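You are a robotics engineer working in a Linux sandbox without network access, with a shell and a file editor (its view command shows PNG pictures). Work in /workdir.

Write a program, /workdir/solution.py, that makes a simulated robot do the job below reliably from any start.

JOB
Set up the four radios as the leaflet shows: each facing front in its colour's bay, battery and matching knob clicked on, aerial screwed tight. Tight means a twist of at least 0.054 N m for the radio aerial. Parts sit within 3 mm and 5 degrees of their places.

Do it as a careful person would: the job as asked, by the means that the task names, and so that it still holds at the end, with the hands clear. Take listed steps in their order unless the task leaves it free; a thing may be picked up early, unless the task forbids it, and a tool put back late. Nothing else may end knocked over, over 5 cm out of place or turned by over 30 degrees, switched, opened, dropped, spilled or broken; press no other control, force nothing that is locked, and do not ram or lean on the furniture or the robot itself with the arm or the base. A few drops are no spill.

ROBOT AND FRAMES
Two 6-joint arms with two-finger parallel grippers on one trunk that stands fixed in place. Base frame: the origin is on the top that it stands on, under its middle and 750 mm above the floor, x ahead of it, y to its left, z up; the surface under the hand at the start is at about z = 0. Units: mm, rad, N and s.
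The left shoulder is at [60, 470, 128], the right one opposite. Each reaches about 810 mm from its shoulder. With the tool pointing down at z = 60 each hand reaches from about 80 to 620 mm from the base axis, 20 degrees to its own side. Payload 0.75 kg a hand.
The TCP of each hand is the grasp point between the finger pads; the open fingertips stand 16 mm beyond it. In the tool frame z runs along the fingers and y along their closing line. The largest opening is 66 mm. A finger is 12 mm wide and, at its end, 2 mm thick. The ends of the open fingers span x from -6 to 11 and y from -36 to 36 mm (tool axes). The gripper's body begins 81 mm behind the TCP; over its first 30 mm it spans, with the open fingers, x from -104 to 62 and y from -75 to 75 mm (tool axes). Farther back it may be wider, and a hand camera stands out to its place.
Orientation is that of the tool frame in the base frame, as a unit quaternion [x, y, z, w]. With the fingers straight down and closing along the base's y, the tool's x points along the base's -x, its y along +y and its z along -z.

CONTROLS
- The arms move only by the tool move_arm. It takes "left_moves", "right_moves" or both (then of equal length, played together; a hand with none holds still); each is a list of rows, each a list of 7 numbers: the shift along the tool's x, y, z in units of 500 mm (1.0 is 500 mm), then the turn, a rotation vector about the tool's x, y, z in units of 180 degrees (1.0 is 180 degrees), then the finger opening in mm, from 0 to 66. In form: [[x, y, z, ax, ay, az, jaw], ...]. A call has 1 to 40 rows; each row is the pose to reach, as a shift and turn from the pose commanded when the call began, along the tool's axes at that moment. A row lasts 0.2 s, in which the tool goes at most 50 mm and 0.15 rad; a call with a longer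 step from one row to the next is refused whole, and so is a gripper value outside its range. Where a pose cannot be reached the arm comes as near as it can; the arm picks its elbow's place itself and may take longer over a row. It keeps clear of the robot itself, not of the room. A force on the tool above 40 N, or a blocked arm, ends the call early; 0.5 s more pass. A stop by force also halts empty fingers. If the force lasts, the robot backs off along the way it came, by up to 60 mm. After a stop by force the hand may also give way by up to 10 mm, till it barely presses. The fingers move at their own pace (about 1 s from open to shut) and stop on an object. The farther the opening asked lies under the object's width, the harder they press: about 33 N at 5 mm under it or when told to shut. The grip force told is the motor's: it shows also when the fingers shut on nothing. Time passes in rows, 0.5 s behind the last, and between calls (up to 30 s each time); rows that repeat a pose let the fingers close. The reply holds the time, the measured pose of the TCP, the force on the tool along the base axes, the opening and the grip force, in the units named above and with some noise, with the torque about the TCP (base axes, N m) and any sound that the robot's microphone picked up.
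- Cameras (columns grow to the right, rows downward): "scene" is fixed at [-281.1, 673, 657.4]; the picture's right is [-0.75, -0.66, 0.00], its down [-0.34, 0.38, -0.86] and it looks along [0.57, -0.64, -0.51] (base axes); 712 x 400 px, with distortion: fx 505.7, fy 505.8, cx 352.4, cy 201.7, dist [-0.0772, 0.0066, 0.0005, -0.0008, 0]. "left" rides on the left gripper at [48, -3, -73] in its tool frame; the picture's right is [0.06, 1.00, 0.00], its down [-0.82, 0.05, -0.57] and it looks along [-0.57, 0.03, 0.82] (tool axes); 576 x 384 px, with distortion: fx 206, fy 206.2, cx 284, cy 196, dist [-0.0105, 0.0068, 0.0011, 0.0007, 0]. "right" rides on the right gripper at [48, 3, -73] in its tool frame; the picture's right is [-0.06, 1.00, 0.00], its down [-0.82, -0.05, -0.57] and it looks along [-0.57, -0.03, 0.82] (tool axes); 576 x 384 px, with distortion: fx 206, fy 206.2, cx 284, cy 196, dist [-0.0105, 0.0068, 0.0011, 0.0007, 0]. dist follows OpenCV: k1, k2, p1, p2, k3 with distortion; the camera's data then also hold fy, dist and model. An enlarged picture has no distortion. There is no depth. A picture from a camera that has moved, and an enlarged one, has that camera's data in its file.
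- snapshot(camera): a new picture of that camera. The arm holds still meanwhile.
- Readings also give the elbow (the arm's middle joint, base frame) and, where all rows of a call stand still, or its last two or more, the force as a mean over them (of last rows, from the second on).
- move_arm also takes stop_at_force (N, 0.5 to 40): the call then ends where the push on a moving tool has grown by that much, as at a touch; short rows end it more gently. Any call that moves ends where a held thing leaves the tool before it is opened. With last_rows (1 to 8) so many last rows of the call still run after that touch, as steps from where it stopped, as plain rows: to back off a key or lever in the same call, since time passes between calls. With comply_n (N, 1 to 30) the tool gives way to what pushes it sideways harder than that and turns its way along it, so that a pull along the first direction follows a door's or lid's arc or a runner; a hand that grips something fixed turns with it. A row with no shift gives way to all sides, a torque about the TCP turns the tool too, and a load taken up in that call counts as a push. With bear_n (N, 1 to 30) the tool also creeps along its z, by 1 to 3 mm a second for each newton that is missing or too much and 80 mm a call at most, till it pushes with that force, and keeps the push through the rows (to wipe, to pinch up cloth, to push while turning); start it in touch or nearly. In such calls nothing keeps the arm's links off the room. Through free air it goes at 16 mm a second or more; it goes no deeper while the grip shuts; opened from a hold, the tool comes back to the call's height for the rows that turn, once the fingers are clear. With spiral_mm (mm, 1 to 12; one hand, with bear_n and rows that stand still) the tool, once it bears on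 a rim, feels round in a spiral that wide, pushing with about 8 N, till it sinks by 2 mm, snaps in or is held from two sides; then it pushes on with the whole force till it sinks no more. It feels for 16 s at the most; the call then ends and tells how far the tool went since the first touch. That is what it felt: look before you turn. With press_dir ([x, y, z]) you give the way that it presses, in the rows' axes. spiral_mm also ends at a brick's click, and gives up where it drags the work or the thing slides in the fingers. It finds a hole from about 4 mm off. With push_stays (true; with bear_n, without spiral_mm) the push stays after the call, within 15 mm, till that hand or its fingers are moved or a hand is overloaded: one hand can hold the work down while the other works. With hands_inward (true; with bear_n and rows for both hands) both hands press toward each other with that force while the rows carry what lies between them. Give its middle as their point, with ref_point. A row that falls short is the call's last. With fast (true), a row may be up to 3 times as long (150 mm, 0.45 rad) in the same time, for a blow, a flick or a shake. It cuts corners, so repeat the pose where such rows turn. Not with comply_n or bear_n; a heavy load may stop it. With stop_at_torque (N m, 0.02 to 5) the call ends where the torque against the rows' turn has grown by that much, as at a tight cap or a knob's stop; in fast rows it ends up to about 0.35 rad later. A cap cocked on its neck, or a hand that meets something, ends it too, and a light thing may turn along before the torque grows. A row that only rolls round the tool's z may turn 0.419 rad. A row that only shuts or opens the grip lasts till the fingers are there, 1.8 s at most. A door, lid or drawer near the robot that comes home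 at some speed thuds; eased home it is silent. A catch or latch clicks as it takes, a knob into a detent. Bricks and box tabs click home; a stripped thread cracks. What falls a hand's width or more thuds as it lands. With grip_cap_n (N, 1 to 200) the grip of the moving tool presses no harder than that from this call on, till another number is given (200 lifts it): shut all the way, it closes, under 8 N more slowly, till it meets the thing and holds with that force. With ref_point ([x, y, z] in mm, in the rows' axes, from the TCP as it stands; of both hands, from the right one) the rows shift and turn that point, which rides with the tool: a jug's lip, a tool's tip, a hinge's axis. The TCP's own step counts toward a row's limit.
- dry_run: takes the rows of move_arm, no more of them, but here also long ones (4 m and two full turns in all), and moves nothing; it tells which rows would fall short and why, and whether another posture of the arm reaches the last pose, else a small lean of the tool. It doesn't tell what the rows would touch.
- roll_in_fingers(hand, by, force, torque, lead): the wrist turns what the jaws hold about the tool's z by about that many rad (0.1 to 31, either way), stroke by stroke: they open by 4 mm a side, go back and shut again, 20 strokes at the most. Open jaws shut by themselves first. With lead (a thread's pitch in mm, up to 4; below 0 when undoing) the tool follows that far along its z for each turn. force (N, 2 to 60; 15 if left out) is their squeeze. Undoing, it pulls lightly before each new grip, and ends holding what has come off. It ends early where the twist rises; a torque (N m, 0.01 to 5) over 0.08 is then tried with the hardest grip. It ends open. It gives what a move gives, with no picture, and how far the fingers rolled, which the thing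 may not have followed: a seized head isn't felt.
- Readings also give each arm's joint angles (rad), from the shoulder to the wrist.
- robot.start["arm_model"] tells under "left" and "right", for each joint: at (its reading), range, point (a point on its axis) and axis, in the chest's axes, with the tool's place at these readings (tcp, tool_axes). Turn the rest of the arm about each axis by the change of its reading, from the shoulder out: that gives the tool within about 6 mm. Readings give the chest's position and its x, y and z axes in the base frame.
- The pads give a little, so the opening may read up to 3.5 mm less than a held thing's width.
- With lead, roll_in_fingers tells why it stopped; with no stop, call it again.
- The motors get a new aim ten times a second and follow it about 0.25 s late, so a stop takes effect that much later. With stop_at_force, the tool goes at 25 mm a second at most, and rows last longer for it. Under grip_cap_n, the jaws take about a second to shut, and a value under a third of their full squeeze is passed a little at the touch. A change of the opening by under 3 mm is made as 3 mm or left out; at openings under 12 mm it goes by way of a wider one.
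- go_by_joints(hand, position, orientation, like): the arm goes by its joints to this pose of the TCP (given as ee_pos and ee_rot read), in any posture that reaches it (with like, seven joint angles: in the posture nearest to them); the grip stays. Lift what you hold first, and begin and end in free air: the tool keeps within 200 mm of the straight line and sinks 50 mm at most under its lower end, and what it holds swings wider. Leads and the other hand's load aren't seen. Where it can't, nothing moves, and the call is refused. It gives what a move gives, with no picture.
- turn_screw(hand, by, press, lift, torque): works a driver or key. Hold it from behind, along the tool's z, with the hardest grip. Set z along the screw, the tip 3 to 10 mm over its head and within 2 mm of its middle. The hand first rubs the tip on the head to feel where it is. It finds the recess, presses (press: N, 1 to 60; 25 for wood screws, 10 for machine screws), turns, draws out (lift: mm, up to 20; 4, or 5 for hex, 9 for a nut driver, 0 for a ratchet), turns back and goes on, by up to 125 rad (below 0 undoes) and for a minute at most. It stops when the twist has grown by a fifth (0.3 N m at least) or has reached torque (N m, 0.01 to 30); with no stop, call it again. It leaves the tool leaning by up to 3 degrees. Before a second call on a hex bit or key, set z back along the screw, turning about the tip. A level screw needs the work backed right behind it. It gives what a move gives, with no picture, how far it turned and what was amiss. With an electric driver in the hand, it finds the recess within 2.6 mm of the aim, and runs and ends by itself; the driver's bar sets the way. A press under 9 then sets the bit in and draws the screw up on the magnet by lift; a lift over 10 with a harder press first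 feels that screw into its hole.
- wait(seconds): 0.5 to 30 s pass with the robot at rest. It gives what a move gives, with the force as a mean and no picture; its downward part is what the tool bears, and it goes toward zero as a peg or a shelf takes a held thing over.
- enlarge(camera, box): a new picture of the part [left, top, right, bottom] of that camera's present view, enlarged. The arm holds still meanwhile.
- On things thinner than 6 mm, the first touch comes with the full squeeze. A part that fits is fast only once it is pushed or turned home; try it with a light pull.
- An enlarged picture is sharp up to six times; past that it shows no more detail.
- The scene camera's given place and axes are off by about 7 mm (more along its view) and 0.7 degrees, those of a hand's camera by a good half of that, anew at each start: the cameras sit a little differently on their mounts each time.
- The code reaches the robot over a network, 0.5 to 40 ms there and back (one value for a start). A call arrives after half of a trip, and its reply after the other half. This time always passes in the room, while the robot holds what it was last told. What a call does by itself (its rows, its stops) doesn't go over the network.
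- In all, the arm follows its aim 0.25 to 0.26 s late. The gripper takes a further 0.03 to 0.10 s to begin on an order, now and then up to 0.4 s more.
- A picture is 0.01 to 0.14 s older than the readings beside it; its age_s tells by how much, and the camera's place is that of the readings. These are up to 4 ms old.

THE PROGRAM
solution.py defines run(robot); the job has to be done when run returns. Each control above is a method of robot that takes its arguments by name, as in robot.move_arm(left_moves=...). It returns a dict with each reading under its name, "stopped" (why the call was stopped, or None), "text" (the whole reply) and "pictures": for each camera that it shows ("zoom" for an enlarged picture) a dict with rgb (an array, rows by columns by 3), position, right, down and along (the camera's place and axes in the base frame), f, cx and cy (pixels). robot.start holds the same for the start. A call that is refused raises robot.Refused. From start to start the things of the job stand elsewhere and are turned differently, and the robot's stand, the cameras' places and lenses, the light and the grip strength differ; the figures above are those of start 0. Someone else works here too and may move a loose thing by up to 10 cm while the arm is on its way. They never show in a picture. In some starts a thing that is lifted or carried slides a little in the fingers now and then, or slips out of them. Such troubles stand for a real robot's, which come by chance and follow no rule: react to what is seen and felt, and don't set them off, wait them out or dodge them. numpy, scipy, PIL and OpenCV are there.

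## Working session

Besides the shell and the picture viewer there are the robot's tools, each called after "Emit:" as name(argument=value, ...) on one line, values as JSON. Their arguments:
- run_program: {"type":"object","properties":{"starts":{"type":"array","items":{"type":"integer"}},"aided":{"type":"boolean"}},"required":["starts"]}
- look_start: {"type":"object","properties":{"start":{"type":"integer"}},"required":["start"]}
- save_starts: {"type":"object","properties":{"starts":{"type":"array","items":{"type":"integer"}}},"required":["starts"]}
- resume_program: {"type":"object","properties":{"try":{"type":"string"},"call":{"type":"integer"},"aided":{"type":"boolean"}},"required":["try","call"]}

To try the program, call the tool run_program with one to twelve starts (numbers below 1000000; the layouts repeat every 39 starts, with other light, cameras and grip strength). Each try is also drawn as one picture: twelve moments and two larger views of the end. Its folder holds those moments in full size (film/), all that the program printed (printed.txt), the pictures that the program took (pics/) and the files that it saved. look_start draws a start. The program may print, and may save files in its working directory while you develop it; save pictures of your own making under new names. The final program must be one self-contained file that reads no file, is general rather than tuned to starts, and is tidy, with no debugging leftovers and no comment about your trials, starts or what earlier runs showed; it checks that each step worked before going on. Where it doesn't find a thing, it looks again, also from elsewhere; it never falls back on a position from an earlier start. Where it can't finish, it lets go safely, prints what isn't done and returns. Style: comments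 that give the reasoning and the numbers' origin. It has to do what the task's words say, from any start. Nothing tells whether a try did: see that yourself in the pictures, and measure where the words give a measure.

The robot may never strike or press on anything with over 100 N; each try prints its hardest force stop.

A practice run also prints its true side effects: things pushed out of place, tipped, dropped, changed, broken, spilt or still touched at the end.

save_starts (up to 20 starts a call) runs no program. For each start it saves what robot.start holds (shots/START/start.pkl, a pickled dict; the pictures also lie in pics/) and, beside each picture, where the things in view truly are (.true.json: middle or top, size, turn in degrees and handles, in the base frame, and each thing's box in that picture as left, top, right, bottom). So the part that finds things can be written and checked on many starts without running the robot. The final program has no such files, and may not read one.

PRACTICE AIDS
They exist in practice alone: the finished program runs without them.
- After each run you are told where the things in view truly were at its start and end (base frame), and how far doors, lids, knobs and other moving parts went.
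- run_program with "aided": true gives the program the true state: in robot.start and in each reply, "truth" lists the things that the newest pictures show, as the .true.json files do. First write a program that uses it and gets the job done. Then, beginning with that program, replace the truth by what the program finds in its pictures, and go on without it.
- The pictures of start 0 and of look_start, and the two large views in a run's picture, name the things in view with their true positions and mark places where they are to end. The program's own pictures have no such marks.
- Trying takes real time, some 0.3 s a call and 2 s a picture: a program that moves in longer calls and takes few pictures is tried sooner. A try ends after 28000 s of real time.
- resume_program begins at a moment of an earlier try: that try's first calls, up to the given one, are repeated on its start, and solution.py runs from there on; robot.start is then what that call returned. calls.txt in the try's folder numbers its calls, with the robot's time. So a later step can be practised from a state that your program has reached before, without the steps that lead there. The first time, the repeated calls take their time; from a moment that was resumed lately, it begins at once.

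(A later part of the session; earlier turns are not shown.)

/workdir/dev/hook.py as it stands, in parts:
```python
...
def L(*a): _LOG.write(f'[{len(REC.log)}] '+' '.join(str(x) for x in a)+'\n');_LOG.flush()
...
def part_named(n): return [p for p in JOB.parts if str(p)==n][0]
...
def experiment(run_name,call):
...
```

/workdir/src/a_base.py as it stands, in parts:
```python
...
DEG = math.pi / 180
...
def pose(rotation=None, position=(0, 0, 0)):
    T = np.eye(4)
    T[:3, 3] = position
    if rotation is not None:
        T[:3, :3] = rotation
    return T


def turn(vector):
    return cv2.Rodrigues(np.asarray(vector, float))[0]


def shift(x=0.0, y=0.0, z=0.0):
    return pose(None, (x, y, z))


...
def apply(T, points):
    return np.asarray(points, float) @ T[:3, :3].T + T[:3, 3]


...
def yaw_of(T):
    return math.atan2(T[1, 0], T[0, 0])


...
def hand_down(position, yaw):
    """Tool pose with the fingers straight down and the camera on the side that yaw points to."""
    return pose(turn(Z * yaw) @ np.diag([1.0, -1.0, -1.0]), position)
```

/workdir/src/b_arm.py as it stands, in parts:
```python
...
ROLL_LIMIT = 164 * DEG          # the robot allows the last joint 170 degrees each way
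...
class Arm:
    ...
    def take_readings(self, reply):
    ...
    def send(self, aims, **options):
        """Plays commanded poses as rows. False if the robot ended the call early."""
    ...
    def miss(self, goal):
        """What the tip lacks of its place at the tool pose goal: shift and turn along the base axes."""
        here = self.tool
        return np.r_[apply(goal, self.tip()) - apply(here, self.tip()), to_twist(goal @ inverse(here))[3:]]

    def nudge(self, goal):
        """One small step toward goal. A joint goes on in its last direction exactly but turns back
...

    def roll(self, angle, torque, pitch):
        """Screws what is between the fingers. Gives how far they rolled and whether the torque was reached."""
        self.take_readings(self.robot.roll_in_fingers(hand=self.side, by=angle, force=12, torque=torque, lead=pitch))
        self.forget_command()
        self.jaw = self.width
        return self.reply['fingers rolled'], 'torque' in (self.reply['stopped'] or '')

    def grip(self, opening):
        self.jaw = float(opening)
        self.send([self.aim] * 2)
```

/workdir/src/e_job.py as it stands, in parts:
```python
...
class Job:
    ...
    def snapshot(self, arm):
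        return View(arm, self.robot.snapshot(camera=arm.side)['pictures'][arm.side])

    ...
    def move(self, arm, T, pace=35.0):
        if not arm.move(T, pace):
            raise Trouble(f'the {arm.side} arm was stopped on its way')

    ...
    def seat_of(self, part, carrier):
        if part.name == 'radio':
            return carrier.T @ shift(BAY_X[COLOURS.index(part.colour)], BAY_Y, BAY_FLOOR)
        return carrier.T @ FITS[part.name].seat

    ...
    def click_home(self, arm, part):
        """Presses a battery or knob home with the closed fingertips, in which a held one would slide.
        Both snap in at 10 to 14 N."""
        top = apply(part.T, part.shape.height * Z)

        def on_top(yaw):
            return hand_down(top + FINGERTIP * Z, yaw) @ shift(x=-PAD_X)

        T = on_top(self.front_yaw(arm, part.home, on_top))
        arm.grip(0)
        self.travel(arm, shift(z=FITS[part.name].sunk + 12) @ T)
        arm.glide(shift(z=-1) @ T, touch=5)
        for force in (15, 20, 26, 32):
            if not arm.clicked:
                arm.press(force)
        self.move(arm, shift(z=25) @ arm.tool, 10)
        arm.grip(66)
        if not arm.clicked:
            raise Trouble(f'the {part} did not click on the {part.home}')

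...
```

```bash
cd /workdir; cat src/c_shapes.py src/d_vision.py
```

```text
# ---------------------------------------------------------------- the parts' shapes

class Shape:
    """A part in its own frame (origin under its middle, front toward -y): solids, which hide things
    and must not be hit, and short pieces of edge, which are looked for in pictures."""

    def __init__(self, tint=None, is_round=False, spacing=2.5):
        self.tint, self.is_round, self.spacing = tint, is_round, spacing
        self.boxes, self.rods = [], []
        self.edges = np.zeros((0, 14))      # centre, direction, the two faces' normals, rounding, side

    def add_edge(self, centres, direction, normal1, normal2, rounding, side=0):
        count = len(centres)
        columns = [np.broadcast_to(v, (count, 3)) for v in (centres, direction, normal1, normal2)]
        columns += [np.broadcast_to(v, count) for v in (rounding, side)]
        self.edges = np.r_[self.edges, np.column_stack(columns)]

    def steps(self, start, end):
        return np.linspace(start, end, max(3, int(np.linalg.norm(np.subtract(end, start)) / self.spacing)))

    def box(self, low, high, rounding, open_end=0):
        """open_end -1 or 1: the bottom or top runs into another solid and shows no edge."""
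        low, high = np.array(low, float), np.array(high, float)
        self.boxes.append((low, high, rounding))
        middle, half = (low + high) / 2, (high - low) / 2 - rounding
        for a, b, c in ((X, Y, Z), (Y, Z, X), (Z, X, Y)):
            for n1, n2 in itertools.product((b, -b), (c, -c)):
                if open_end == 0 or (n1 + n2)[2] != open_end:
                    corner, along = middle + (n1 + n2) * half, a * (half - 1)
                    self.add_edge(self.steps(corner - along, corner + along), a, n1, n2, rounding)
        return self

    def rod(self, x, y, heights, radii, rounding, rims):
        """An upright, slightly tapered cylinder; rims tells which of bottom (-1) and top (1) show."""
        self.rods.append((np.array([x, y]), heights, radii, rounding))
        angles = np.linspace(0, 2 * math.pi, int(5 * max(radii)), endpoint=False)
        out = np.c_[np.cos(angles), np.sin(angles), 0 * angles]
        for end, z, radius in zip((-1, 1), heights, radii):
            if end in rims:
                self.add_edge((x, y, z - end * rounding) + out * (radius - rounding), np.cross(Z, out),
                              out, end * Z, rounding)
        axis = self.steps((x, y, heights[0] + rounding + 0.5), (x, y, heights[1] - rounding - 0.5))
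        for side in (-1, 1):
            self.add_edge(axis, Z, 0 * Z, 0 * Z, np.interp(axis[:, 2], heights, radii), side)
        return self

    def mark(self, left, right, front, back, z):
        """A rectangle on a top face: a label, or the rim of a hole."""
        corners = np.array([(left, front, z), (right, front, z), (right, back, z), (left, back, z)], float)
        for a, b in zip(corners, np.roll(corners, -1, 0)):
            along = unit(b - a)
            self.add_edge(self.steps(a + along, b - along), along, Z, Z, 0.0)
        return self

    def outline(self, eye):
        """The edges as seen from eye: points, directions, outward normals, and which are silhouette.
        A rounded edge shows where the line of sight grazes it, or along its middle between two lit faces."""
        centre, along, n1, n2 = (self.edges[:, k:k + 3] for k in (0, 3, 6, 9))
        radius, side = self.edges[:, 12], self.edges[:, 13]
        sight = eye - centre
        sight -= along * np.sum(sight * along, 1)[:, None]
        lit1, lit2 = np.sum(sight * n1, 1) > radius, np.sum(sight * n2, 1) > radius
        aside = np.cross(along, unit(sight))
        aside *= np.where(side != 0, side, np.sign(np.sum(aside * (n1 + n2), 1)))[:, None]
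        near = np.minimum(radius / np.maximum(np.linalg.norm(sight, axis=1), 1e-6), 1)[:, None]
        silhouette = ~(lit1 & lit2)
        out = np.where(silhouette[:, None], near * unit(sight) + np.sqrt(1 - near ** 2) * aside, unit(n1 + n2))
        seen = lit1 | lit2 | ((side != 0) & (near[:, 0] < 0.8))
        return (centre + radius[:, None] * out)[seen], along[seen], out[seen], silhouette[seen]

    def hides(self, points, eye, margin=0.0):
        """Which lines from points to eye pass through the solids, grown by margin."""
        way = eye - points
        way = np.where(np.abs(way) < 1e-9, 1e-9, way)
        first, hidden = 0.3 / np.linalg.norm(way, axis=1), np.zeros(len(points), bool)
        for low, high, rounding in self.boxes:
            inset = 0.6 + 0.3 * rounding - margin
            a, b = (low + inset - points) / way, (high - inset - points) / way
            hidden |= np.maximum(np.minimum(a, b).max(1), first) < np.minimum(np.maximum(a, b).min(1), 1)
        for centre, heights, radii, rounding in self.rods:
            inset = 0.6 + 0.3 * rounding - margin
            off, flat = points[:, :2] - centre, np.sum(way[:, :2] ** 2, 1)
            middle = -np.sum(off * way[:, :2], 1) / flat
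            half = np.sqrt(np.maximum(middle ** 2 - (np.sum(off ** 2, 1) - (min(radii) - inset) ** 2) / flat, 0))
            a, b = ((z - points[:, 2]) / way[:, 2] for z in (heights[0] + inset, heights[1] - inset))
            enter = np.maximum.reduce([middle - half, np.minimum(a, b), first])
            hidden |= enter < np.minimum(np.minimum(middle + half, np.maximum(a, b)), 1)
        return hidden

    def distance(self, points):
        """From each point to the nearest solid."""
        gaps = [np.maximum(low - points, points - high) for low, high, _ in self.boxes]
        gaps += [np.c_[np.linalg.norm(points[:, :2] - centre, axis=1) - max(radii),
                       np.maximum(heights[0] - points[:, 2], points[:, 2] - heights[1])]
                 for centre, heights, radii, _ in self.rods]
        return np.min([np.linalg.norm(np.maximum(g, 0), axis=1) + np.minimum(g.max(1), 0) for g in gaps], 0)

    @property
    def height(self):
        return max([high[2] for _, high, _ in self.boxes] + [rod[1][1] for rod in self.rods])


# All sizes were measured by fitting these shapes to enlarged pictures of the parts.
COLOURS = ('red', 'yellow', 'green', 'blue')    # the labels, from left to right as on the leaflet
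BAY_X = (-117.0, -39.0, 39.0, 117.0)
BAY_Y, BAY_FLOOR, CHARGER_TOP, LABEL_Y = 14.0, 12.0, 34.0, -31.0
BOARD_TOP = 9.0
TOWER_TOP, TOWER_Y, SLEEVE_TOP = 98.0, -9.0, 42.0
STUD, SHAFT = (-12.8, TOWER_Y), (13.2, TOWER_Y)     # for the aerial and the knob
STUD_TOP, SHAFT_TOP = 104.5, 106.5

CHARGER = Shape(spacing=4.0).box((-160, -50, 0), (160, 50, CHARGER_TOP), 0.0, open_end=-1)
for x_bay in BAY_X:
    CHARGER.mark(x_bay - 26, x_bay + 26, LABEL_Y - 11, LABEL_Y + 11, CHARGER_TOP + 0.2)

RADIO = (Shape().box((-28, -20, 0), (28, 20, SLEEVE_TOP), 0.7)
         .box((-24, -19.8, SLEEVE_TOP - 4), (24, 1.7, TOWER_TOP), 2.0, open_end=-1)
         .rod(*STUD, (TOWER_TOP, STUD_TOP), (3, 3), 0.6, rims=(1,))
         .rod(*SHAFT, (TOWER_TOP, SHAFT_TOP), (3, 3), 0.6, rims=(1,)))
BATTERY = (Shape('grey').box((-26, -8.5, 35.5), (26, 8.5, 92), 1.8)
           .box((-24, -8.5, 0), (24, 5, 38.5), 1.0, open_end=1))
KNOB = Shape(is_round=True, spacing=1.5).rod(0, 0, (0, 17), (8.5, 8.0), 0.8, rims=(-1, 1))
AERIAL = (Shape('black', is_round=True, spacing=1.5).rod(0, 0, (0, 30), (7, 7), 0.5, rims=(-1,))
          .rod(0, 0, (36, 62), (5.4, 4.8), 1.9, rims=(1,)))
BOARD = Shape().box((-120, -110, 0), (120, 110, BOARD_TOP), 1.5)
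# On a board, each battery's holder lies so from an aerial's ring; the battery's contacts face the rings.
RING_X, RING_Y, RING_TO_HOLDER, HOLDER_HEIGHT = (-89.0, 31.0), -72.0, (29.0, 74.0), 13.5


class Part:
    """A thing in the room. While it is held, in_hand is its pose in the tool frame."""

    def __init__(self, name, shape, colour=None, T=None):
        self.name, self.shape, self.colour, self.T = name, shape, colour, T
        self.tint = colour or shape.tint
        self.in_hand = None
        self.buried = 0.0       # so much of its foot is hidden in a holder
        self.home = None        # once it is fitted: the part that carries it

    def __str__(self):
        return f'{self.colour} {self.name}' if self.colour else self.name


# ---------------------------------------------------------------- pictures

def finger_corners(width):
    """One finger's corners in the tool frame, at its tip and well back, on the side of +y."""
    y = width / 2
    return np.array([(-2.4, y, 16), (7.6, y, 16), (-2.4, y + 2, 16), (7.6, y + 2, 16),
                     (-16, y, -65), (28, y, -65), (-16, y + 32, -65), (30, y + 32, -65)])


class View:
    """A hand camera's picture, with the joint readings at which it was taken."""

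    def __init__(self, arm, picture):
        self.arm, self.width = arm, arm.width
        self.q = arm.chain.solve(camera_pose(picture) @ inverse(arm.mount), arm.q)
        self.focal = np.array([picture['f'], picture.get('fy', picture['f'])])
        self.centre = np.array([picture['cx'], picture['cy']])
        self.dist = picture.get('dist')
        image = cv2.GaussianBlur(picture['rgb'].astype(np.float32), (0, 0), 0.7)
        self.size = np.array(image.shape[1::-1])
        if arm.white is None:
            arm.white = self.table_colour(image)
        self.image = image / arm.white      # the table reads 1 in each channel, whatever the light
        self.tints = {}
        self.update()

    @staticmethod
    def table_colour(image):
        """In an overview, the table is the brighter of the nearly colourless things above the fingers."""
        pixels = image[:len(image) // 3].reshape(-1, 3)
        pixels = pixels[pixels.min(1) >= min(0.78, np.quantile(pixels.min(1) / (pixels.max(1) + 1), 0.8))
                        * (pixels.max(1) + 1)]
        light = pixels.sum(1)
        return np.median(pixels[light >= 0.8 * np.quantile(light, 0.9)], 0).astype(np.float32)

    def update(self):
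        """Takes over the arm's present calibration."""
        self.tool = self.arm.tool_at(self.q)
        self.T = self.tool @ self.arm.eye()
        mask = np.zeros(self.image.shape[:2], np.uint8)
        for side in (-1, 1):
            corners = apply(inverse(self.arm.eye()), finger_corners(self.width) * (1, side, 1))
            cv2.fillConvexPoly(mask, cv2.convexHull(self.project(corners).astype(np.int32)), 1)
        self.fingers = cv2.dilate(mask, np.ones((3 + 2 * int(self.focal[0] / 150),) * 2, np.uint8))

    def project(self, points):
        """From the camera frame to pixels."""
        xy = points[..., :2] / np.maximum(points[..., 2:], 1.0)
        if self.dist is not None:
            k1, k2, p1, p2 = self.dist[:4]
            r2 = np.minimum(np.sum(xy * xy, -1, keepdims=True), 4.0)
            xy = xy * (1 + k1 * r2 + k2 * r2 * r2 + 2 * (xy @ (p2, p1))[..., None]) + r2 * (p2, p1)
        return self.centre + self.focal * xy

    def pixels(self, points):
        return self.project(apply(inverse(self.T), points))

    def on_level(self, pixel, z):
        """Where the line of sight through a pixel meets that height (the slight distortion left out)."""
        ray = self.T[:3, :3] @ np.r_[(pixel - self.centre) / self.focal, 1]
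        return self.T[:3, 3] + ray * (z - self.T[2, 3]) / min(ray[2], -0.01)

    def shows(self, pixels, in_front=False):
        """Which pixels lie in the picture and clear of the fingers, or are known to be in front of them."""
        inside = np.all((pixels > 3) & (pixels < self.size - 4), -1)
        u, v = np.moveaxis(np.clip(pixels, 0, self.size - 1).astype(int), -1, 0)
        return inside & ((self.fingers[v, u] == 0) | in_front)

    @staticmethod
    def sample(image, pixels):
        pixels = np.ascontiguousarray(pixels, np.float32)
        return cv2.remap(image, pixels, None, cv2.INTER_LINEAR, borderMode=cv2.BORDER_REPLICATE)

    def tint(self, name):
        """How well each pixel fits a colour, from 0 to 1. Yellow needs a high saturation to part it
        from the boards' wood, whose hue is near."""
        if name not in self.tints:
            hue, saturation, value = cv2.split(cv2.cvtColor(self.image, cv2.COLOR_RGB2HSV))
            if name == 'black':
                fit = (0.42 - value) / 0.12
            elif name == 'grey':
                fit = np.minimum((0.26 - saturation) / 0.1, (value - 0.3) / 0.1)
            else:
                middle, spread, least = {'red': (2, 18, 0.35), 'yellow': (50, 14, 0.58), 'green': (135, 45, 0.25),
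                                         'blue': (222, 30, 0.33), 'wood': (33, 14, 0.18)}[name]
                off = np.abs((hue - middle + 180) % 360 - 180)
                fit = np.minimum.reduce([(spread - off) / 5, (saturation - least) / 0.1, (value - 0.15) / 0.08])
            self.tints[name] = np.clip(fit, 0, 1).astype(np.float32)
        return self.tints[name]

    def outline(self, part, T, others):
        """The edges of part, standing at T, that this picture should show, in the part's frame."""
        eye = apply(inverse(T), self.T[:3, 3])
        points, along, out, silhouette = part.shape.outline(eye)
        world = apply(T, points)
        # Nothing between the fingers is hidden by them, but black does not show against them.
        between = (np.abs(apply(inverse(self.tool), world)[:, 1]) < self.width / 2 + 2) & (part.tint != 'black')
        keep = self.shows(self.pixels(world), between) & (points[:, 2] >= part.buried - 0.5)
        keep[keep] = ~part.shape.hides(points[keep], eye)
        for other in others:
            if other is not part and keep.any():
                back = inverse(other.T if other.in_hand is None else self.tool @ other.in_hand)
                keep[keep] = ~other.shape.hides(apply(back, world[keep]), apply(back, self.T[:3, 3]), 0.5)
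        return points[keep], along[keep], out[keep], silhouette[keep]

    def edges_near(self, pixels, normals, reach):
        """For each pixel the offset along its normal to the likeliest edge, and that edge's contrast."""
        offsets = np.arange(-reach - 1.5, reach + 1.51, 0.5)
        lines = pixels[:, None] + offsets[:, None] * normals[:, None]
        sideways = normals[:, None, ::-1] * (1, -1)
        profile = sum(self.sample(self.image, lines + k * sideways) for k in (-1.5, 0, 1.5)) / 3
        slope = np.linalg.norm(profile[:, 2:] - profile[:, :-2], axis=2)
        before, peak, after = slope[:, :-2], slope[:, 1:-1], slope[:, 2:]
        offsets = offsets[2:-2]
        merit = np.where((peak >= before) & (peak > after), np.sqrt(peak) * np.exp(-0.5 * (offsets / reach) ** 2), 0)
        best = np.arange(len(merit)), merit.argmax(1)
        between = (before[best] - after[best]) / np.minimum(before[best] - 2 * peak[best] + after[best], -1e-9)
        return offsets[best[1]] + np.clip(between, -1, 1) / 4, np.where(merit[best] > 0, peak[best], 0)


def normals_in_picture(view, to_camera, points, along):
    pixels = view.project(apply(to_camera, points))
    tangents = unit(view.project(apply(to_camera, points + 0.2 * along)) - pixels)
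    return pixels, tangents[:, ::-1] * (-1, 1)


def spread(across, up, tilt, yaw):
    """Uncertainty of a part's pose, in mm and degrees."""
    return np.array([across, across, up, tilt * DEG, tilt * DEG, yaw * DEG])


class Sighting:
    """A part's pose fitted to the edges in one picture, starting from a guess that is good to within
    the first of reaches (mm). The fit is held toward `expected` by the uncertainty `doubt`."""

    def __init__(self, view, part, guess, doubt, others=(), reaches=(2.0, 1.2, 0.8, 0.5, 0.5), expected=None):
        self.view, self.part, self.T = view, part, guess
        self.support, self.count = 0.0, 0
        expected = guess if expected is None else expected
        for reach in reaches:
            points, along, _, silhouette = view.outline(part, self.T, others)
            if len(points) < 12:
                self.support = 0.0
                return
            to_camera = inverse(view.T) @ self.T
            pixels, normals = normals_in_picture(view, to_camera, points, along)
            scale = view.focal[0] / np.median(apply(to_camera, points)[:, 2])       # pixels per mm
            offsets, contrast = view.edges_near(pixels, normals, max(2.0, reach * scale))
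            slopes = np.stack([np.sum((view.project(apply(to_camera, points + 0.01 * axis)) - pixels) * normals, 1)
                               for axis in (X, Y, Z)], 1) / 0.01
            J = np.c_[slopes, np.cross(points, slopes)]
            # An edge is good to a fraction of a pixel plus what the shapes lack; one that is faint,
            # or a crease in a rounded surface, counts for less.
            noise = (0.7 + 0.3 * scale) * np.where(silhouette | (part.shape is CHARGER), 1.0, 2.0)
            trust = np.clip((contrast - 0.015) / 0.04, 0, 1) / noise ** 2
            off, step = to_twist(inverse(expected) @ self.T), np.zeros(6)
            for _ in range(4):
                weights = trust / (1 + ((offsets - J @ step) / max(0.6, reach * scale / 2.5)) ** 2)
                H = J.T @ (J * weights[:, None])
                step = np.linalg.solve(H + np.diag(doubt ** -2.0), J.T @ (weights * offsets) - off / doubt ** 2)
            self.T = self.T @ from_twist(step)
            rest = offsets - J @ step
            self.support = np.mean((np.abs(rest) < max(0.9, 0.45 * scale)) & (contrast > 0.025))
        self.count = len(points)
        self.in_camera = inverse(view.T) @ self.T
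        # What this picture alone says of the pose, as six equations, none trusted beyond 0.2 mm or 0.1 degrees.
        floor = spread(0.2, 0.2, 0.1, 0.1)
        u, s, v = np.linalg.svd(J * floor * np.sqrt(weights)[:, None], full_matrices=False)
        self.rows = (s / np.hypot(1, s))[:, None] * v / floor
        self.rest = u.T @ (rest * np.sqrt(weights)) / np.hypot(1, s)

    def misfit(self, in_camera):
        return self.rows @ to_twist(inverse(self.in_camera) @ in_camera) - self.rest


def lattice(radius, step, first=X, second=Y):
    line = np.arange(-radius, radius + 0.01, step)
    return np.array([a * first + b * second for a in line for b in line])


def scan(views, part, T, slides, others=()):
    """Slides the part's outline over a lattice of shifts. Gives the best score and pose; the score is
    near 1 if the outline lies on edges, with the part's colour inside and not outside."""
    step = np.linalg.norm(slides[1] - slides[0])
    total, weight = np.zeros(len(slides)), 1e-6
    for view in views:
        points, along, out, silhouette = view.outline(part, T, others)
        eye = apply(inverse(T), view.T[:3, 3])
        silhouette &= ~part.shape.hides(eye + 3 * (points + 2 * out - eye), eye)    # not against itself
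        pick = np.linspace(0, len(points) - 1, min(len(points), 110)).astype(int)
        if silhouette[pick].sum() < 6:
            continue
        points, along, out, silhouette = points[pick], along[pick], out[pick], silhouette[pick]
        to_camera = inverse(view.T) @ T
        pixels, normals = normals_in_picture(view, to_camera, points, along)
        normals *= np.sign(np.sum(normals * (view.project(apply(to_camera, points + out)) - pixels), 1))[:, None]
        gap = max(1.5, step * view.focal[0] / np.median(apply(to_camera, points)[:, 2]))
        slid = view.pixels(apply(T, points) + slides[:, None])
        inner, outer = slid - gap * normals, slid + gap * normals
        contrast = np.linalg.norm(view.sample(view.image, inner) - view.sample(view.image, outer), axis=2)
        tint = view.tint(part.tint)
        border = (view.sample(tint, inner) * (1 - 0.7 * view.sample(tint, outer)))[:, silhouette]
        share = min(1.0, len(points) / (40 if part.shape.is_round else 70))
        total += share * (0.4 * np.minimum(contrast / 0.2, 1).mean(1) + 0.6 * border.mean(1))
        weight += share
    best = total.argmax()
    return total[best] / max(weight, 0.6), shift(*slides[best]) @ T


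def likely_spots(views, part, area, level, count):
    """Up to count places in area (x0, x1, y0, y1) where all views show the part's colour along an
    upright line and something else around it."""
    xs, ys = np.arange(area[0], area[1], 3.0), np.arange(area[2], area[3], 3.0)
    grid = np.stack(np.meshgrid(xs, ys, [level], indexing='ij'), -1)[:, :, 0]
    height, radius = part.shape.height, 16 if part.shape.is_round else 42
    core = [f * height * Z for f in (0.45, 0.65, 0.85)]
    ring = [turn(Z * a) @ (radius, 0, 0.65 * height) for a in np.arange(6) * math.pi / 3]
    means = []
    for probes in (core, ring):
        total, seen = 0.0, 0.0
        for view, probe in itertools.product(views, probes):
            pixels = view.pixels(grid + probe)
            shown = view.shows(pixels)
            total, seen = total + shown * view.sample(view.tint(part.tint), pixels), seen + shown
        means.append(total / (seen + 0.3))
    merit = cv2.GaussianBlur(means[0] - 0.8 * means[1], (0, 0), radius / 16)
    spots = []
    while len(spots) < count and merit.max() > 0.2:
        spots.append(grid[np.unravel_index(merit.argmax(), merit.shape)])
        merit[np.linalg.norm(grid - spots[-1], axis=2) < 0.7 * radius] = 0
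    return spots


def search(views, part, spots, others=(), yaws=range(0, 360, 15)):
    """The best standing pose of the part near each spot, with its score, best first."""
    found = []
    for spot in spots:
        if part.shape.is_round:
            _, T = scan(views, part, shift(*spot), lattice(9, 1.5), others)
            found.append(scan(views, part, T, lattice(2, 1), others))
            continue
        rough = [scan(views, part, upright(*spot, yaw * DEG), lattice(15, 3), others) for yaw in yaws]
        rough.sort(key=lambda hit: -hit[0])
        found.append(max((scan(views, part, T @ upright(0, 0, 0, yaw * DEG), lattice(3, 1), others)
                          for _, T in rough[:4] for yaw in (-8, -4, 0, 4, 8)), key=lambda hit: hit[0]))
    return sorted(found, key=lambda hit: -hit[0])


def charger_from_labels(view):
    """The charger's pose as this view sees it, from two or more of its labels; None without them.
    Good to some millimetres even before the arm is calibrated."""
    blobs = []
    for colour, x in zip(COLOURS, BAY_X):
        mask = (view.tint(colour) > 0.5).astype(np.uint8)
        for contour in cv2.findContours(mask, cv2.RETR_EXTERNAL, cv2.CHAIN_APPROX_NONE)[0]:
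            if len(contour) < 30 or not view.shows(contour[:, 0]).all():
                continue
            flat = np.array([view.on_level(p, CHARGER_TOP)[:2] for p in contour[::2, 0]], np.float32)
            middle, sides, _ = cv2.minAreaRect(flat)
            if 40 < max(sides) < 66 and 15 < min(sides) < 30 and cv2.contourArea(flat) > 0.75 * np.prod(sides):
                blobs.append((x, np.array(middle)))
    best = []
    for (x1, p1), (x2, p2) in itertools.combinations(blobs, 2):
        if x1 != x2 and abs(np.linalg.norm((p2 - p1) / (x2 - x1)) - 1) < 0.2:
            row = [(x, p) for x, p in blobs if np.linalg.norm(p1 + (x - x1) * (p2 - p1) / (x2 - x1) - p) < 14]
            if len(row) > len(best):
                best = row
    if not best:
        return None
    (x1, p1), (x2, p2) = best[0], best[-1]
    guess = upright(*p1, 0, math.atan2(*(p2 - p1)[::-1])) @ shift(-x1, -LABEL_Y)
    labels = np.array([(x, LABEL_Y, CHARGER_TOP) for x, _ in best])
    pixels = view.pixels([(*p, CHARGER_TOP) for _, p in best])
    loose = spread(30, 10, 2, 10) if not view.arm.cal[:6].any() else spread(30, 3, 0.6, 10)

    def misfit(v):
        return np.r_[(view.pixels(apply(guess @ from_twist(v * loose), labels)) - pixels).ravel() / 0.5, v]

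    return guess @ from_twist(least_squares(misfit, np.zeros(6)).x * loose)


def calibrate_mount(arm, views):
    """Finds how the camera sits on the hand from three edges of each finger: the tip, the far inner
    edge and the near outer edge."""
    lines = []
    for view in views:
        y = view.width / 2
        ends = [((-1.6, y, 16), (6.8, y, 16)), ((-2.7, y, 14), (-7.2, y, -14)), ((8.1, y + 2.4, 14), (15.1, y + 11.3, -14))]
        points = np.concatenate([np.linspace(a, b, 14) for a, b in ends])
        along = np.repeat([unit(np.subtract(b, a)) for a, b in ends], 14, 0)
        lines.append((np.r_[points, points * (1, -1, 1)], np.r_[along, along * (1, -1, 1)]))

    def contrast(move):
        total = 0.0
        for view, (points, along) in zip(views, lines):
            pixels, normals = normals_in_picture(view, inverse(arm.mount @ shift(*move)), points, along)
            inner, outer = (view.sample(view.tint('black'), pixels[None] + k * normals) for k in (-5, 5))
            total += np.abs(inner - outer).sum()
        return total

    mount = np.zeros(6)
    for radius, step in ((12, 2.0), (2, 0.7)):
        line = np.arange(-radius, radius + 0.01, step)
        mount[:3] = max((mount[:3] + move for move in itertools.product(line, repeat=3)), key=contrast)
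    for reach in (8, 5, 3, 3):
        targets = []
        for view, (points, along) in zip(views, lines):
            pixels, normals = normals_in_picture(view, inverse(arm.mount @ from_twist(mount)), points, along)
            offsets, strength = view.edges_near(pixels, normals, reach)
            targets.append((pixels + offsets[:, None] * normals, normals * (strength > 0.03)[:, None]))

        def misfit(v):
            back = inverse(arm.mount @ from_twist(v))
            return np.concatenate([np.sum((view.project(apply(back, points)) - pixels) * normals, 1)
                                   for view, (points, _), (pixels, normals) in zip(views, lines, targets)]
                                  + [v / Arm.SPREAD[12:18]])

        mount = least_squares(misfit, mount, loss='soft_l1', x_scale=Arm.SPREAD[12:18]).x
    arm.cal[12:18] = mount
    arm.mount_misfit = misfit
    return np.median(np.abs(misfit(mount)))


def calibrate(arm, sightings, movable):
    """Fits the arm's calibration, and the places of the movable parts, to all its sightings."""
    count = len(arm.cal)
    views = {s.view for s in sightings}
    scales = np.r_[Arm.SPREAD, np.tile([30, 30, 10 * DEG], len(movable))]

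    def places(v):
        moved = {part: part.T @ upright(x, y, 0, yaw) for part, (x, y, yaw) in zip(movable, v[count:].reshape(-1, 3))}
        return {s.part: moved.get(s.part, s.part.T) for s in sightings}

    def misfit(scaled):
        v = scaled * scales
        cameras = {view: inverse(arm.tool_at(view.q, v[:count]) @ arm.eye(v[:count])) for view in views}
        at = places(v)
        errors = [s.misfit(cameras[s.view] @ at[s.part]) for s in sightings]
        # A sighting that is far off, as of a part that was moved since, loses its say.
        errors = [e * (1 + e @ e / 20) ** -0.4 for e in errors]
        fingers = arm.mount_misfit(v[12:18])
        return np.concatenate(errors + [0.5 * fingers / (1 + fingers ** 2) ** 0.25, scaled])

    start = np.r_[arm.cal, np.zeros(3 * len(movable))] / scales
    v = least_squares(misfit, start, max_nfev=15, ftol=1e-3, diff_step=1e-5).x * scales
    arm.cal = v[:count]
    for part, T in places(v).items():
        part.T = T
    for view in views:
        view.update()
```

```bash
cd /workdir; cat dev/hook.py; cat dev/build.sh; ls dev runs; cat dev/x8.py; cat dev/show.py
```

```text
# ---- DEV HOOK
import pickle as _pk, traceback as _tb
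np.set_printoptions(suppress=True,linewidth=200,precision=1)
_LOG=open('log.txt','w')
def L(*a): _LOG.write(f'[{len(REC.log)}] '+' '.join(str(x) for x in a)+'\n');_LOG.flush()
class _Rec:
    def __init__(s,robot): s._r=robot;s.start=robot.start;s.Refused=robot.Refused;s.log=[]
    def __getattr__(s,n):
        f=getattr(s._r,n)
        def g(**k):
            STATES[len(s.log)]=_state()
            r=f(**k);s.log.append((n,k,r))
            odd=[l for l in r.get('text','').split('\n') if n not in('snapshot','enlarge') and not l.startswith(('left_','right_','chest','time_s','left joints','right joints','stops so'))]
            if odd: L('  !!',n,odd)
            for t in r.get('truth') or []:
                if 'crew radio' in t['name'] and 'board' not in t['name'] or 'knob' in t['name'] or 'charger' in t['name']:
                    held=JOB and any(a.held is not None and t['name'].split()[0]==a.held.colour and a.held.name==t['name'].split()[-1] for a in JOB.arms)
                    c=np.array(t['centre']);o=SEEN.get(t['name'])
                    if not held and o is not None and np.abs(c-o).max()>2.5: L('  ** MOVED',t['name'],o,'->',c,t.get('yaw'),t.get('tilt'))
                    if held: SEEN[t['name']]=None
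                    elif o is None or np.abs(c-o).max()>2.5: SEEN[t['name']]=c
            return r
        return g
SEEN={};NOTES=[];STATES={};JOB=None
def _state():
    if JOB is None: return None
    P=JOB.parts;ix=lambda p:P.index(p) if p in P else None
    return _pk.dumps(dict(arms=[{k:(ix(v) if k=='held' else v) for k,v in a.__dict__.items() if k not in('robot','chain','reply','mount_misfit')} for a in JOB.arms],
      parts=[{k:(ix(v) if k=='home' else v) for k,v in p.__dict__.items() if k!='shape'} for p in P],active=None if JOB.active is None else JOB.arms.index(JOB.active)))
_SH=lambda n:globals()[n.upper()]
def restore(robot,run_name,call):
    global REC,JOB
    st,states=_pk.load(open(f'/workdir/runs/{run_name}/states.pkl','rb'));S=_pk.loads(states[call])
    REC=_Rec(robot);REC.start=st;REC.log=[('none',{},{})]*call;JOB=Job(REC);JOB.working=1
    JOB.parts=[Part(p['name'],_SH(p['name'])) for p in S['parts']]
    for p,d in zip(JOB.parts,S['parts']):
        p.__dict__.update(d);p.home=None if d['home'] is None else JOB.parts[d['home']]
    JOB.charger=JOB.parts[0]
    for a,d in zip(JOB.arms,S['arms']):
        a.__dict__.update(d);a.held=None if d['held'] is None else JOB.parts[d['held']]
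    JOB.active=None if S['active'] is None else JOB.arms[S['active']]
    return JOB
def part_named(n): return [p for p in JOB.parts if str(p)==n][0]
def _save():
    _pk.dump((REC.start,REC.log,NOTES),open('rec.pkl','wb'));_pk.dump((REC.start,STATES),open('states.pkl','wb'))
def _tw(T): v=to_twist(T);return np.r_[v[:3],v[3:]/DEG]
def _wrap(cls,name,after):
    f=getattr(cls,name)
    def g(s,*a,**k):
        r=f(s,*a,**k);after(s,r,*a,**k);return r
    setattr(cls,name,g)
def _v(s,r,arm,pic): s.idx=len(REC.log)-1
_wrap(View,'__init__',_v)
def _s(s,r,view,part,guess,doubt,others=(),*a,**k):
    if hasattr(JOB,'working'):
        NOTES.append(dict(idx=view.idx,side=view.arm.side,cal=view.arm.cal.copy(),white=view.arm.white,q=view.q,width=view.width,name=part.name,colour=part.colour,buried=part.buried,T=s.T,guess=guess,doubt=doubt,support=s.support,held=part.in_hand is not None,
          others=[(o.name,o.colour,o.T.copy(),None if o.in_hand is None else o.in_hand.copy()) for o in others if o is not part]))
        L('    sight',len(NOTES)-1,part,'held' if part.in_hand is not None else '',f'sup {s.support:.2f} n {s.count}','d',_tw(inverse(view.tool@part.in_hand if part.in_hand is not None else part.T)@s.T) if part.T is not None else '')
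_wrap(Sighting,'__init__',_s)
_wrap(Arm,'glide',lambda s,r,goal,*a,**k:L('    glide',s.miss(goal)[:3],s.miss(goal)[3:]/DEG,s.force))
_wrap(Arm,'press',lambda s,r,d,*a,**k:L('     press',d,k,'tip',apply(s.tool,s.tip()),'F',s.force,'w',s.width,'t',s.reply['time_s']))
_wrap(Job,'pick',lambda s,r,arm,part,*a:L('  picked',arm.side,part,'w',arm.width,None if part.in_hand is None else part.in_hand[:3,3]))
_wrap(Job,'survey_board',lambda s,r,arm,*a:L('survey',arm.side,arm.cal[:6]/DEG,arm.cal[6:9],arm.cal[9:12]/DEG,arm.cal[12:15],[(str(p),p.T[:2,3],round(yaw_of(p.T)/DEG)) for p in s.parts]))
def _co(s,r,arm,part,carrier):
    if part.in_hand is not None: L('   rel',_tw(inverse(s.seat_of(part,carrier))@arm.tool@part.in_hand)[:5])
_wrap(Job,'check_carrier',_co)
_wrap(Job,'find_again',lambda s,r,part:L('  FOUND AGAIN',part,part.T[:3,3]))
_inst=Job.install
def _install(s,part,carrier,*a):
    s.working=1;L('install',part,carrier);_inst(s,part,carrier,*a);L('  done',part,_tw(inverse(s.seat_of(part,carrier))@part.T))
Job.install=_install
def run(robot):
    global REC,JOB
    REC=_Rec(robot);JOB=Job(REC)
    try: JOB.run()
    except Exception: L(_tb.format_exc());print(_tb.format_exc()[-300:])
    finally: _save()
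def experiment(run_name,call):
    def deco(f):
        def run(robot):
            job=restore(robot,run_name,call)
            try: f(job,job.active)
            except Exception: L(_tb.format_exc());print(_tb.format_exc()[-300:])
            finally: _save()
        globals()['run']=run
    return deco
#!/bin/bash
cd /workdir; cat src/*.py "$@" > solution.py; python -m py_compile solution.py && wc -l solution.py
dev:
an4.py
build.sh
cal0.py
cal1.py
cal10.py
cal11.py
cal2.py
cal3.py
cal4.py
cal5.py
cal6.py
cal7.py
cal8.py
cal9.py
calx.pkl
cam_true.pkl
e1.py
e2.py
e3.py
e4.py
e5.py
e6.py
explib.py
geo.pkl
hook.py
kin.py
lib.py
mont.py
show.py
t1.py
t2.py
t3.py
v1.py
vis.py
x1.py
x2.py
x3.py
x4.py
x5.py
x6.py
x7.py
x8.py

runs:
002_start1
003_start0
004_start0
005_start0
005_start16
005_start7
006_start7
007_start0
007_start16
009_start10
009_start6
010_start6
011_start0
012_start0
013_start0
014_start0
015_start0
016_start0
017_start0
018_start0
019_start0
020_start0
020_start1
020_start2
020_start3
021_start1
@experiment('020_start1',659)
def _(job,arm):
    part=arm.held;carrier=part_named('green radio');seat=job.seat_of(part,carrier)
    def tr(r): return [(t['centre'],t['yaw']) for t in r.get('truth',[]) if 'aerial' in t['name'] and t['centre'][2]>100]
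    for by,F,tq in ((1,12,0.09),(2,12,0.09),(2,10,0.06),(4,12,0.09),(4,20,0.09),(6,20,0.09),(6,20,0.09)):
        t=arm.reply['time_s'] if hasattr(arm,'reply') else 0
        r=job.robot.roll_in_fingers(hand=arm.side,by=by,force=F,torque=tq,lead=1.0)
        arm.take_readings(r);arm.forget_command()
        T=hand_down(apply(seat,(0,0,38)),yaw_of(arm.tool))
        L('ROLL',by,F,tq,arm.miss(T)[:3],round(arm.q[5]/DEG),arm.force,arm.width,round(r['time_s']-t),tr(r))
        arm.jaw=24.;arm.glide(T)
    arm.grip(26);job.move(arm,shift(z=60)@arm.tool,10)
from lib import *
st,log,notes=load(sys.argv[1]);ims=[]
for i in sys.argv[2:]:
    v,p,O=revive(st,log,notes[int(i)]);ims.append(overlay(v,[(p,p.T)],O))
montage(ims,'pics/a.png',labels=sys.argv[2:],scale=0.85 if len(ims)>3 else 1)
```

```bash
cd /workdir; python - <<'E'
import re
p='src/b_arm.py';s=open(p).read()
a=s.index("    def roll(self, angle, torque, pitch):");b=s.index("    def grip(self, opening):")
s=s[:a]+'''    def roll(self, angle, step=0.4, **options):
        """Turns the last joint alone, by step a row, so that the hand keeps its place. Gives how far it got."""
        before, count = self.q[5], math.ceil(abs(angle) / step)
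        self.play[5] = np.sign(angle)
        self.send([self.aim @ pose(turn(Z * angle * (k + 1) / count)) for k in range(count)], **options)
        return self.q[5] - before

'''+s[b:]
open(p,'w').write(s)
p='src/e_job.py';s=open(p).read()
s=s.replace("for force in (15, 20, 26, 32):","for force in (15, 20, 25, 30):")
open(p,'w').write(s)
E
cat > dev/x9.py <<'E'
@experiment('020_start1',659)
def _(job,arm):
    part=arm.held;carrier=part_named('green radio');seat=job.seat_of(part,carrier)
    def tr(r): return [(t['centre'],t['yaw']) for t in r.get('truth',[]) if ('aerial' in t['name'] and t['centre'][2]>100) or t['name'].startswith('green')]
    def centre(): return hand_down(apply(seat,(0,0,37)),yaw_of(arm.tool))
    def show(tag,*a): L(tag,*a,'miss',arm.miss(centre())[:3],'q5',round(arm.q[5]/DEG),'F',arm.force,'Tq',np.round(arm.reply[arm.side+'_wrist_torque'],3).tolist(),'w',arm.width,'t',arm.reply['time_s'],arm.reply['stopped'],tr(job.robot.snapshot(camera=arm.side)))
    turned=0;stops=0
    arm.take_readings(job.robot.wait(seconds=0.5))
    show('start')
    for k in range(8):
        a=arm.roll(ROLL_LIMIT-arm.q[5],0.3 if turned<12 else 0.15,stop_at_torque=0.08);turned+=a
        st=arm.reply['stopped'];show('ROLL',round(a,2),round(turned,2))
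        stops+=bool(st)
        arm.held=None
        arm.grip(22);show('open')
        if stops>=3: break
        if not st or arm.q[5]>ROLL_LIMIT-1: arm.roll(-ROLL_LIMIT-arm.q[5]);show('back')
        arm.nudge(centre());show('nudge')
        arm.grip(0);show('shut')
    arm.grip(26);job.move(arm,shift(z=60)@arm.tool,10)
E
dev/build.sh dev/hook.py dev/x9.py
```

```text
1497 solution.py
```

Emit:
resume_program(try="020_start1", call=659, aided=true)

```text
start 1: the program ran to its end; ended at 849 s after 56 calls; force stops 0; side effects: none; picture: runs/022_start1/film.png
truly, at the start (base frame, mm): radio charger middle [240.0, -57.0, 17.0], turned -97.0 degrees; red crew radio middle [367.0, -422.0, 63.0], turned -90.0 degrees; yellow crew radio middle [356.0, 320.0, 63.0], turned -88.0 degrees; green crew radio middle [367.0, -302.0, 63.0], turned -90.0 degrees; blue crew radio middle [360.0, 200.0, 63.0], turned -88.0 degrees; radio battery middle [297.0, -422.0, 55.0], turned -90.0 degrees; red channel knob middle [219.0, 300.0, 18.0], turned 28.0 degrees; radio aerial middle [223.0, -394.0, 40.0], turned -90.0 degrees; radio battery middle [286.0, 317.0, 55.0], turned -88.0 degrees; yellow channel knob middle [217.0, 167.0, 18.0], turned -88.0 degrees; radio aerial middle [212.0, 343.0, 40.0], turned -88.0 degrees; radio battery middle [297.0, -302.0, 55.0], turned -90.0 degrees; green channel knob middle [223.0, -450.0, 18.0], turned -90.0 degrees; radio battery middle [290.0, 197.0, 55.0], turned -88.0 degrees; radio aerial middle [215.0, 223.0, 40.0], turned -88.0 degrees; pen cap middle [619.0, -353.0, 102.0], turned 27.0 degrees
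truly, at the end (base frame, mm): radio charger middle [240.0, -58.0, 17.0], turned -97.0 degrees; red crew radio middle [268.0, 56.0, 66.0], turned -97.0 degrees; yellow crew radio middle [259.0, -21.0, 66.0], turned -97.0 degrees; green crew radio middle [249.0, -98.0, 66.0], turned -96.0 degrees; blue crew radio middle [239.0, -175.0, 66.0], turned -97.0 degrees; radio battery middle [251.0, -176.0, 64.0], turned -97.0 degrees; red channel knob middle [258.0, 44.0, 119.0], turned 60.0 degrees; radio aerial middle [241.0, -84.0, 141.0], turned -119.0 degrees; radio battery middle [279.0, 55.0, 64.0], turned -97.0 degrees; yellow channel knob middle [248.0, -33.0, 119.0], turned 71.0 degrees; radio aerial middle [212.0, 343.0, 40.0], turned -88.0 degrees; radio battery middle [260.0, -99.0, 64.0], turned -97.0 degrees; green channel knob middle [239.0, -110.0, 119.0], turned -74.0 degrees; radio battery middle [270.0, -22.0, 65.0], turned -97.0 degrees; blue channel knob middle [229.0, -187.0, 119.0], turned -166.0 degrees; radio aerial middle [215.0, 223.0, 40.0], turned -88.0 degrees
```

```bash
cd /workdir; cut -c1-330 runs/022_start1/log.txt; cat runs/022_start1/printed.txt | head
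```

```text
[661] start miss [-1.1  0.  -1.4] q5 71 F [-0.5  3.1  7.9] Tq [-0.22, -0.01, 0.04] w 12.7 t 792.9 None [([249.0, -98.0, 66.0], -98.0), ([242.0, -85.0, 144.0], -126.0), ([239.0, -110.0, 119.0], -75.0)]
[663] ROLL 1.62 1.62 miss [-0.1  0.3 -1.1] q5 164 F [-1.8 -1.7  6.1] Tq [-0.03, -0.09, 0.06] w 12.7 t 794.8 None [([249.0, -98.0, 66.0], -98.0), ([243.0, -84.0, 144.0], 142.0), ([239.0, -110.0, 119.0], -75.0)]
[665] open miss [ 0.3  0.2 -1.1] q5 164 F [-0.6  0.7 -0.5] Tq [0.0, -0.03, -0.01] w 22.6 t 796.8 None [([249.0, -98.0, 66.0], -98.0), ([242.0, -84.0, 144.0], 142.0), ([238.0, -110.0, 119.0], -75.0)]
[667] back miss [-0.8  1.1  4.1] q5 -163 F [-1.1 -2.4  0.3] Tq [0.01, 0.02, -0.02] w 22.6 t 800.4 None [([249.0, -98.0, 66.0], -98.0), ([242.0, -84.0, 144.0], 142.0), ([238.0, -110.0, 119.0], -75.0)]
[669] nudge miss [-0.4 -0.   2.5] q5 -163 F [ 1.1  3.4 -0.9] Tq [-0.08, 0.03, 0.03] w 22.6 t 801.1 None [([249.0, -98.0, 66.0], -98.0), ([242.0, -84.0, 144.0], 142.0), ([238.0, -110.0, 119.0], -75.0)]
[671] shut miss [-0.5 -0.3  1.2] q5 -163 F [0.2 2.4 0.5] Tq [-0.03, 0.07, -0.01] w 12.7 t 802.4 None [([249.0, -98.0, 66.0], -98.0), ([243.0, -85.0, 144.0], 142.0), ([239.0, -110.0, 119.0], -75.0)]
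[673] ROLL 5.7 7.31 miss [-0.2  0.2  0.5] q5 163 F [-0.5  1.2  0.9] Tq [-0.13, 0.12, 0.0] w 12.7 t 807.0 None [([249.0, -98.0, 67.0], -98.0), ([243.0, -85.0, 145.0], 175.0), ([239.0, -111.0, 120.0], -75.0)]
[675] open miss [-0.6 -0.2  0.3] q5 164 F [-0.2  0.2 -0.4] Tq [0.07, -0.02, 0.0] w 22.6 t 808.1 None [([249.0, -98.0, 66.0], -97.0), ([242.0, -84.0, 143.0], 175.0), ([238.0, -110.0, 119.0], -75.0)]
[677] back miss [-0.6 -0.5  0.1] q5 -164 F [ 0.9  0.6 -1.8] Tq [0.02, -0.05, -0.05] w 22.6 t 811.8 None [([249.0, -98.0, 66.0], -97.0), ([242.0, -84.0, 143.0], 175.0), ([238.0, -110.0, 119.0], -75.0)]
[679] nudge miss [-0.5 -0.4 -0.1] q5 -164 F [1.8 2.7 1.7] Tq [-0.02, -0.01, -0.03] w 22.6 t 812.5 None [([249.0, -98.0, 66.0], -97.0), ([242.0, -84.0, 143.0], 175.0), ([238.0, -110.0, 119.0], -75.0)]
[681] shut miss [-0.3 -0.4 -0.2] q5 -164 F [0.5 3.1 0.1] Tq [-0.04, -0.02, 0.01] w 12.4 t 813.6 None [([249.0, -98.0, 66.0], -97.0), ([243.0, -85.0, 143.0], 175.0), ([239.0, -110.0, 119.0], -75.0)]
[683] ROLL 5.71 13.02 miss [-0.1  1.1 -0.2] q5 163 F [ 1.1  0.8 -0.7] Tq [0.0, -0.01, 0.02] w 12.4 t 818.2 None [([249.0, -99.0, 67.0], -98.0), ([242.0, -86.0, 144.0], -152.0), ([239.0, -111.0, 120.0], -76.0)]
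[685] open miss [ 0.   1.1 -0.3] q5 164 F [0.8 1.1 1. ] Tq [-0.01, 0.0, 0.05] w 22.6 t 819.3 None [([249.0, -98.0, 66.0], -98.0), ([242.0, -84.0, 142.0], -152.0), ([238.0, -110.0, 119.0], -75.0)]
[687] back miss [ 0.6  0.4 -1.2] q5 -164 F [ 0.   0.1 -0.5] Tq [0.01, 0.03, -0.01] w 22.6 t 823.1 None [([249.0, -98.0, 66.0], -98.0), ([242.0, -84.0, 142.0], -152.0), ([238.0, -110.0, 119.0], -75.0)]
[689] nudge miss [ 0.5  0.4 -1.3] q5 -164 F [1.5 0.  0.9] Tq [-0.11, 0.02, -0.01] w 22.6 t 823.8 None [([249.0, -98.0, 66.0], -98.0), ([242.0, -84.0, 142.0], -152.0), ([238.0, -110.0, 119.0], -75.0)]
[691] shut miss [ 0.5  0.3 -1.4] q5 -164 F [ 0.4  0.9 -0.1] Tq [-0.11, 0.04, -0.02] w 12.4 t 825.0 None [([249.0, -98.0, 66.0], -98.0), ([243.0, -85.0, 142.0], -152.0), ([239.0, -110.0, 119.0], -75.0)]
[692]   !! move_arm ['stopped in row 39 (right hand): the torque grew by the amount asked; the commanded pose is now the measured one']
[693] ROLL 5.7 18.73 miss [-0.6  0.8 -1.3] q5 163 F [-0.7  0.4 -0.4] Tq [0.04, -0.04, -0.01] w 12.4 t 833.7 stopped in row 39 (right hand): the torque grew by the amount asked; the commanded pose is now the measured one [([249.0, -98.0, 66.0], -97.0), ([243.0, -85.0, 142.0], -119.0), ([240.0, -110.0, 120.0], -75.0)]
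[695] open miss [-1.   1.1 -1.4] q5 162 F [-0.1 -0.2 -0.1] Tq [0.06, -0.01, -0.01] w 22.6 t 834.8 None [([249.0, -97.0, 66.0], -97.0), ([241.0, -84.0, 141.0], -119.0), ([238.0, -110.0, 119.0], -75.0)]
[697] back miss [-0.8  0.9 -1.4] q5 -163 F [0.8 0.6 0.9] Tq [-0.11, 0.02, -0.01] w 22.6 t 838.4 None [([249.0, -97.0, 66.0], -97.0), ([241.0, -84.0, 141.0], -119.0), ([238.0, -110.0, 119.0], -75.0)]
[699] nudge miss [0.3 0.4 2.2] q5 -164 F [-0.9 -2.1  0.3] Tq [0.02, -0.02, 0.02] w 22.6 t 839.1 None [([249.0, -97.0, 66.0], -97.0), ([241.0, -84.0, 141.0], -119.0), ([238.0, -110.0, 119.0], -75.0)]
[701] shut miss [ 1.3 -0.   2.6] q5 -164 F [-0.2 -2.4  0.7] Tq [-0.09, -0.08, 0.01] w 12.7 t 840.2 None [([249.0, -98.0, 66.0], -97.0), ([242.0, -84.0, 141.0], -119.0), ([239.0, -110.0, 119.0], -75.0)]
[702]   !! move_arm ['stopped in row 3 (right hand): the torque grew by the amount asked; the commanded pose is now the measured one']
[703] ROLL 0.08 18.81 miss [1.3 0.2 2.7] q5 -159 F [-1.4 -0.4  0.8] Tq [-0.08, 0.0, -0.06] w 12.4 t 841.2 stopped in row 3 (right hand): the torque grew by the amount asked; the commanded pose is now the measured one [([249.0, -98.0, 66.0], -96.0), ([242.0, -84.0, 141.0], -119.0), ([239.0, -110.0, 119.0], -74.0)]
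[705] open miss [ 1.6 -0.1  2.6] q5 -160 F [-0.8 -1.1 -0.6] Tq [0.03, -0.05, 0.01] w 22.6 t 842.4 None [([249.0, -98.0, 66.0], -96.0), ([241.0, -84.0, 141.0], -118.0), ([239.0, -110.0, 119.0], -74.0)]
[707] nudge miss [-0.7  1.6  2.1] q5 -159 F [-1.7 -3.4 -1. ] Tq [0.08, 0.0, 0.01] w 22.6 t 843.1 None [([249.0, -98.0, 66.0], -96.0), ([241.0, -84.0, 141.0], -118.0), ([239.0, -110.0, 119.0], -74.0)]
[709] shut miss [-0.7  0.8  0.8] q5 -159 F [-1.7 -2.8  0.9] Tq [0.12, -0.06, -0.01] w 12.4 t 844.2 None [([250.0, -98.0, 66.0], -97.0), ([243.0, -86.0, 142.0], -119.0), ([240.0, -111.0, 119.0], -75.0)]
[710]   !! move_arm ['stopped in row 3 (right hand): the torque grew by the amount asked; the commanded pose is now the measured one']
[711] ROLL 0.1 18.91 miss [-0.2  0.3  0.9] q5 -154 F [ 0.   0.7 -0.3] Tq [0.05, -0.02, -0.11] w 12.7 t 845.2 stopped in row 3 (right hand): the torque grew by the amount asked; the commanded pose is now the measured one [([249.0, -98.0, 66.0], -96.0), ([242.0, -85.0, 142.0], -119.0), ([239.0, -111.0, 119.0], -74.0)]
[713] open miss [-1.   0.5  1.1] q5 -154 F [-0.4 -0.1  0. ] Tq [0.07, -0.04, 0.0] w 22.6 t 846.4 None [([249.0, -98.0, 66.0], -96.0), ([241.0, -84.0, 141.0], -119.0), ([239.0, -110.0, 119.0], -74.0)]
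```

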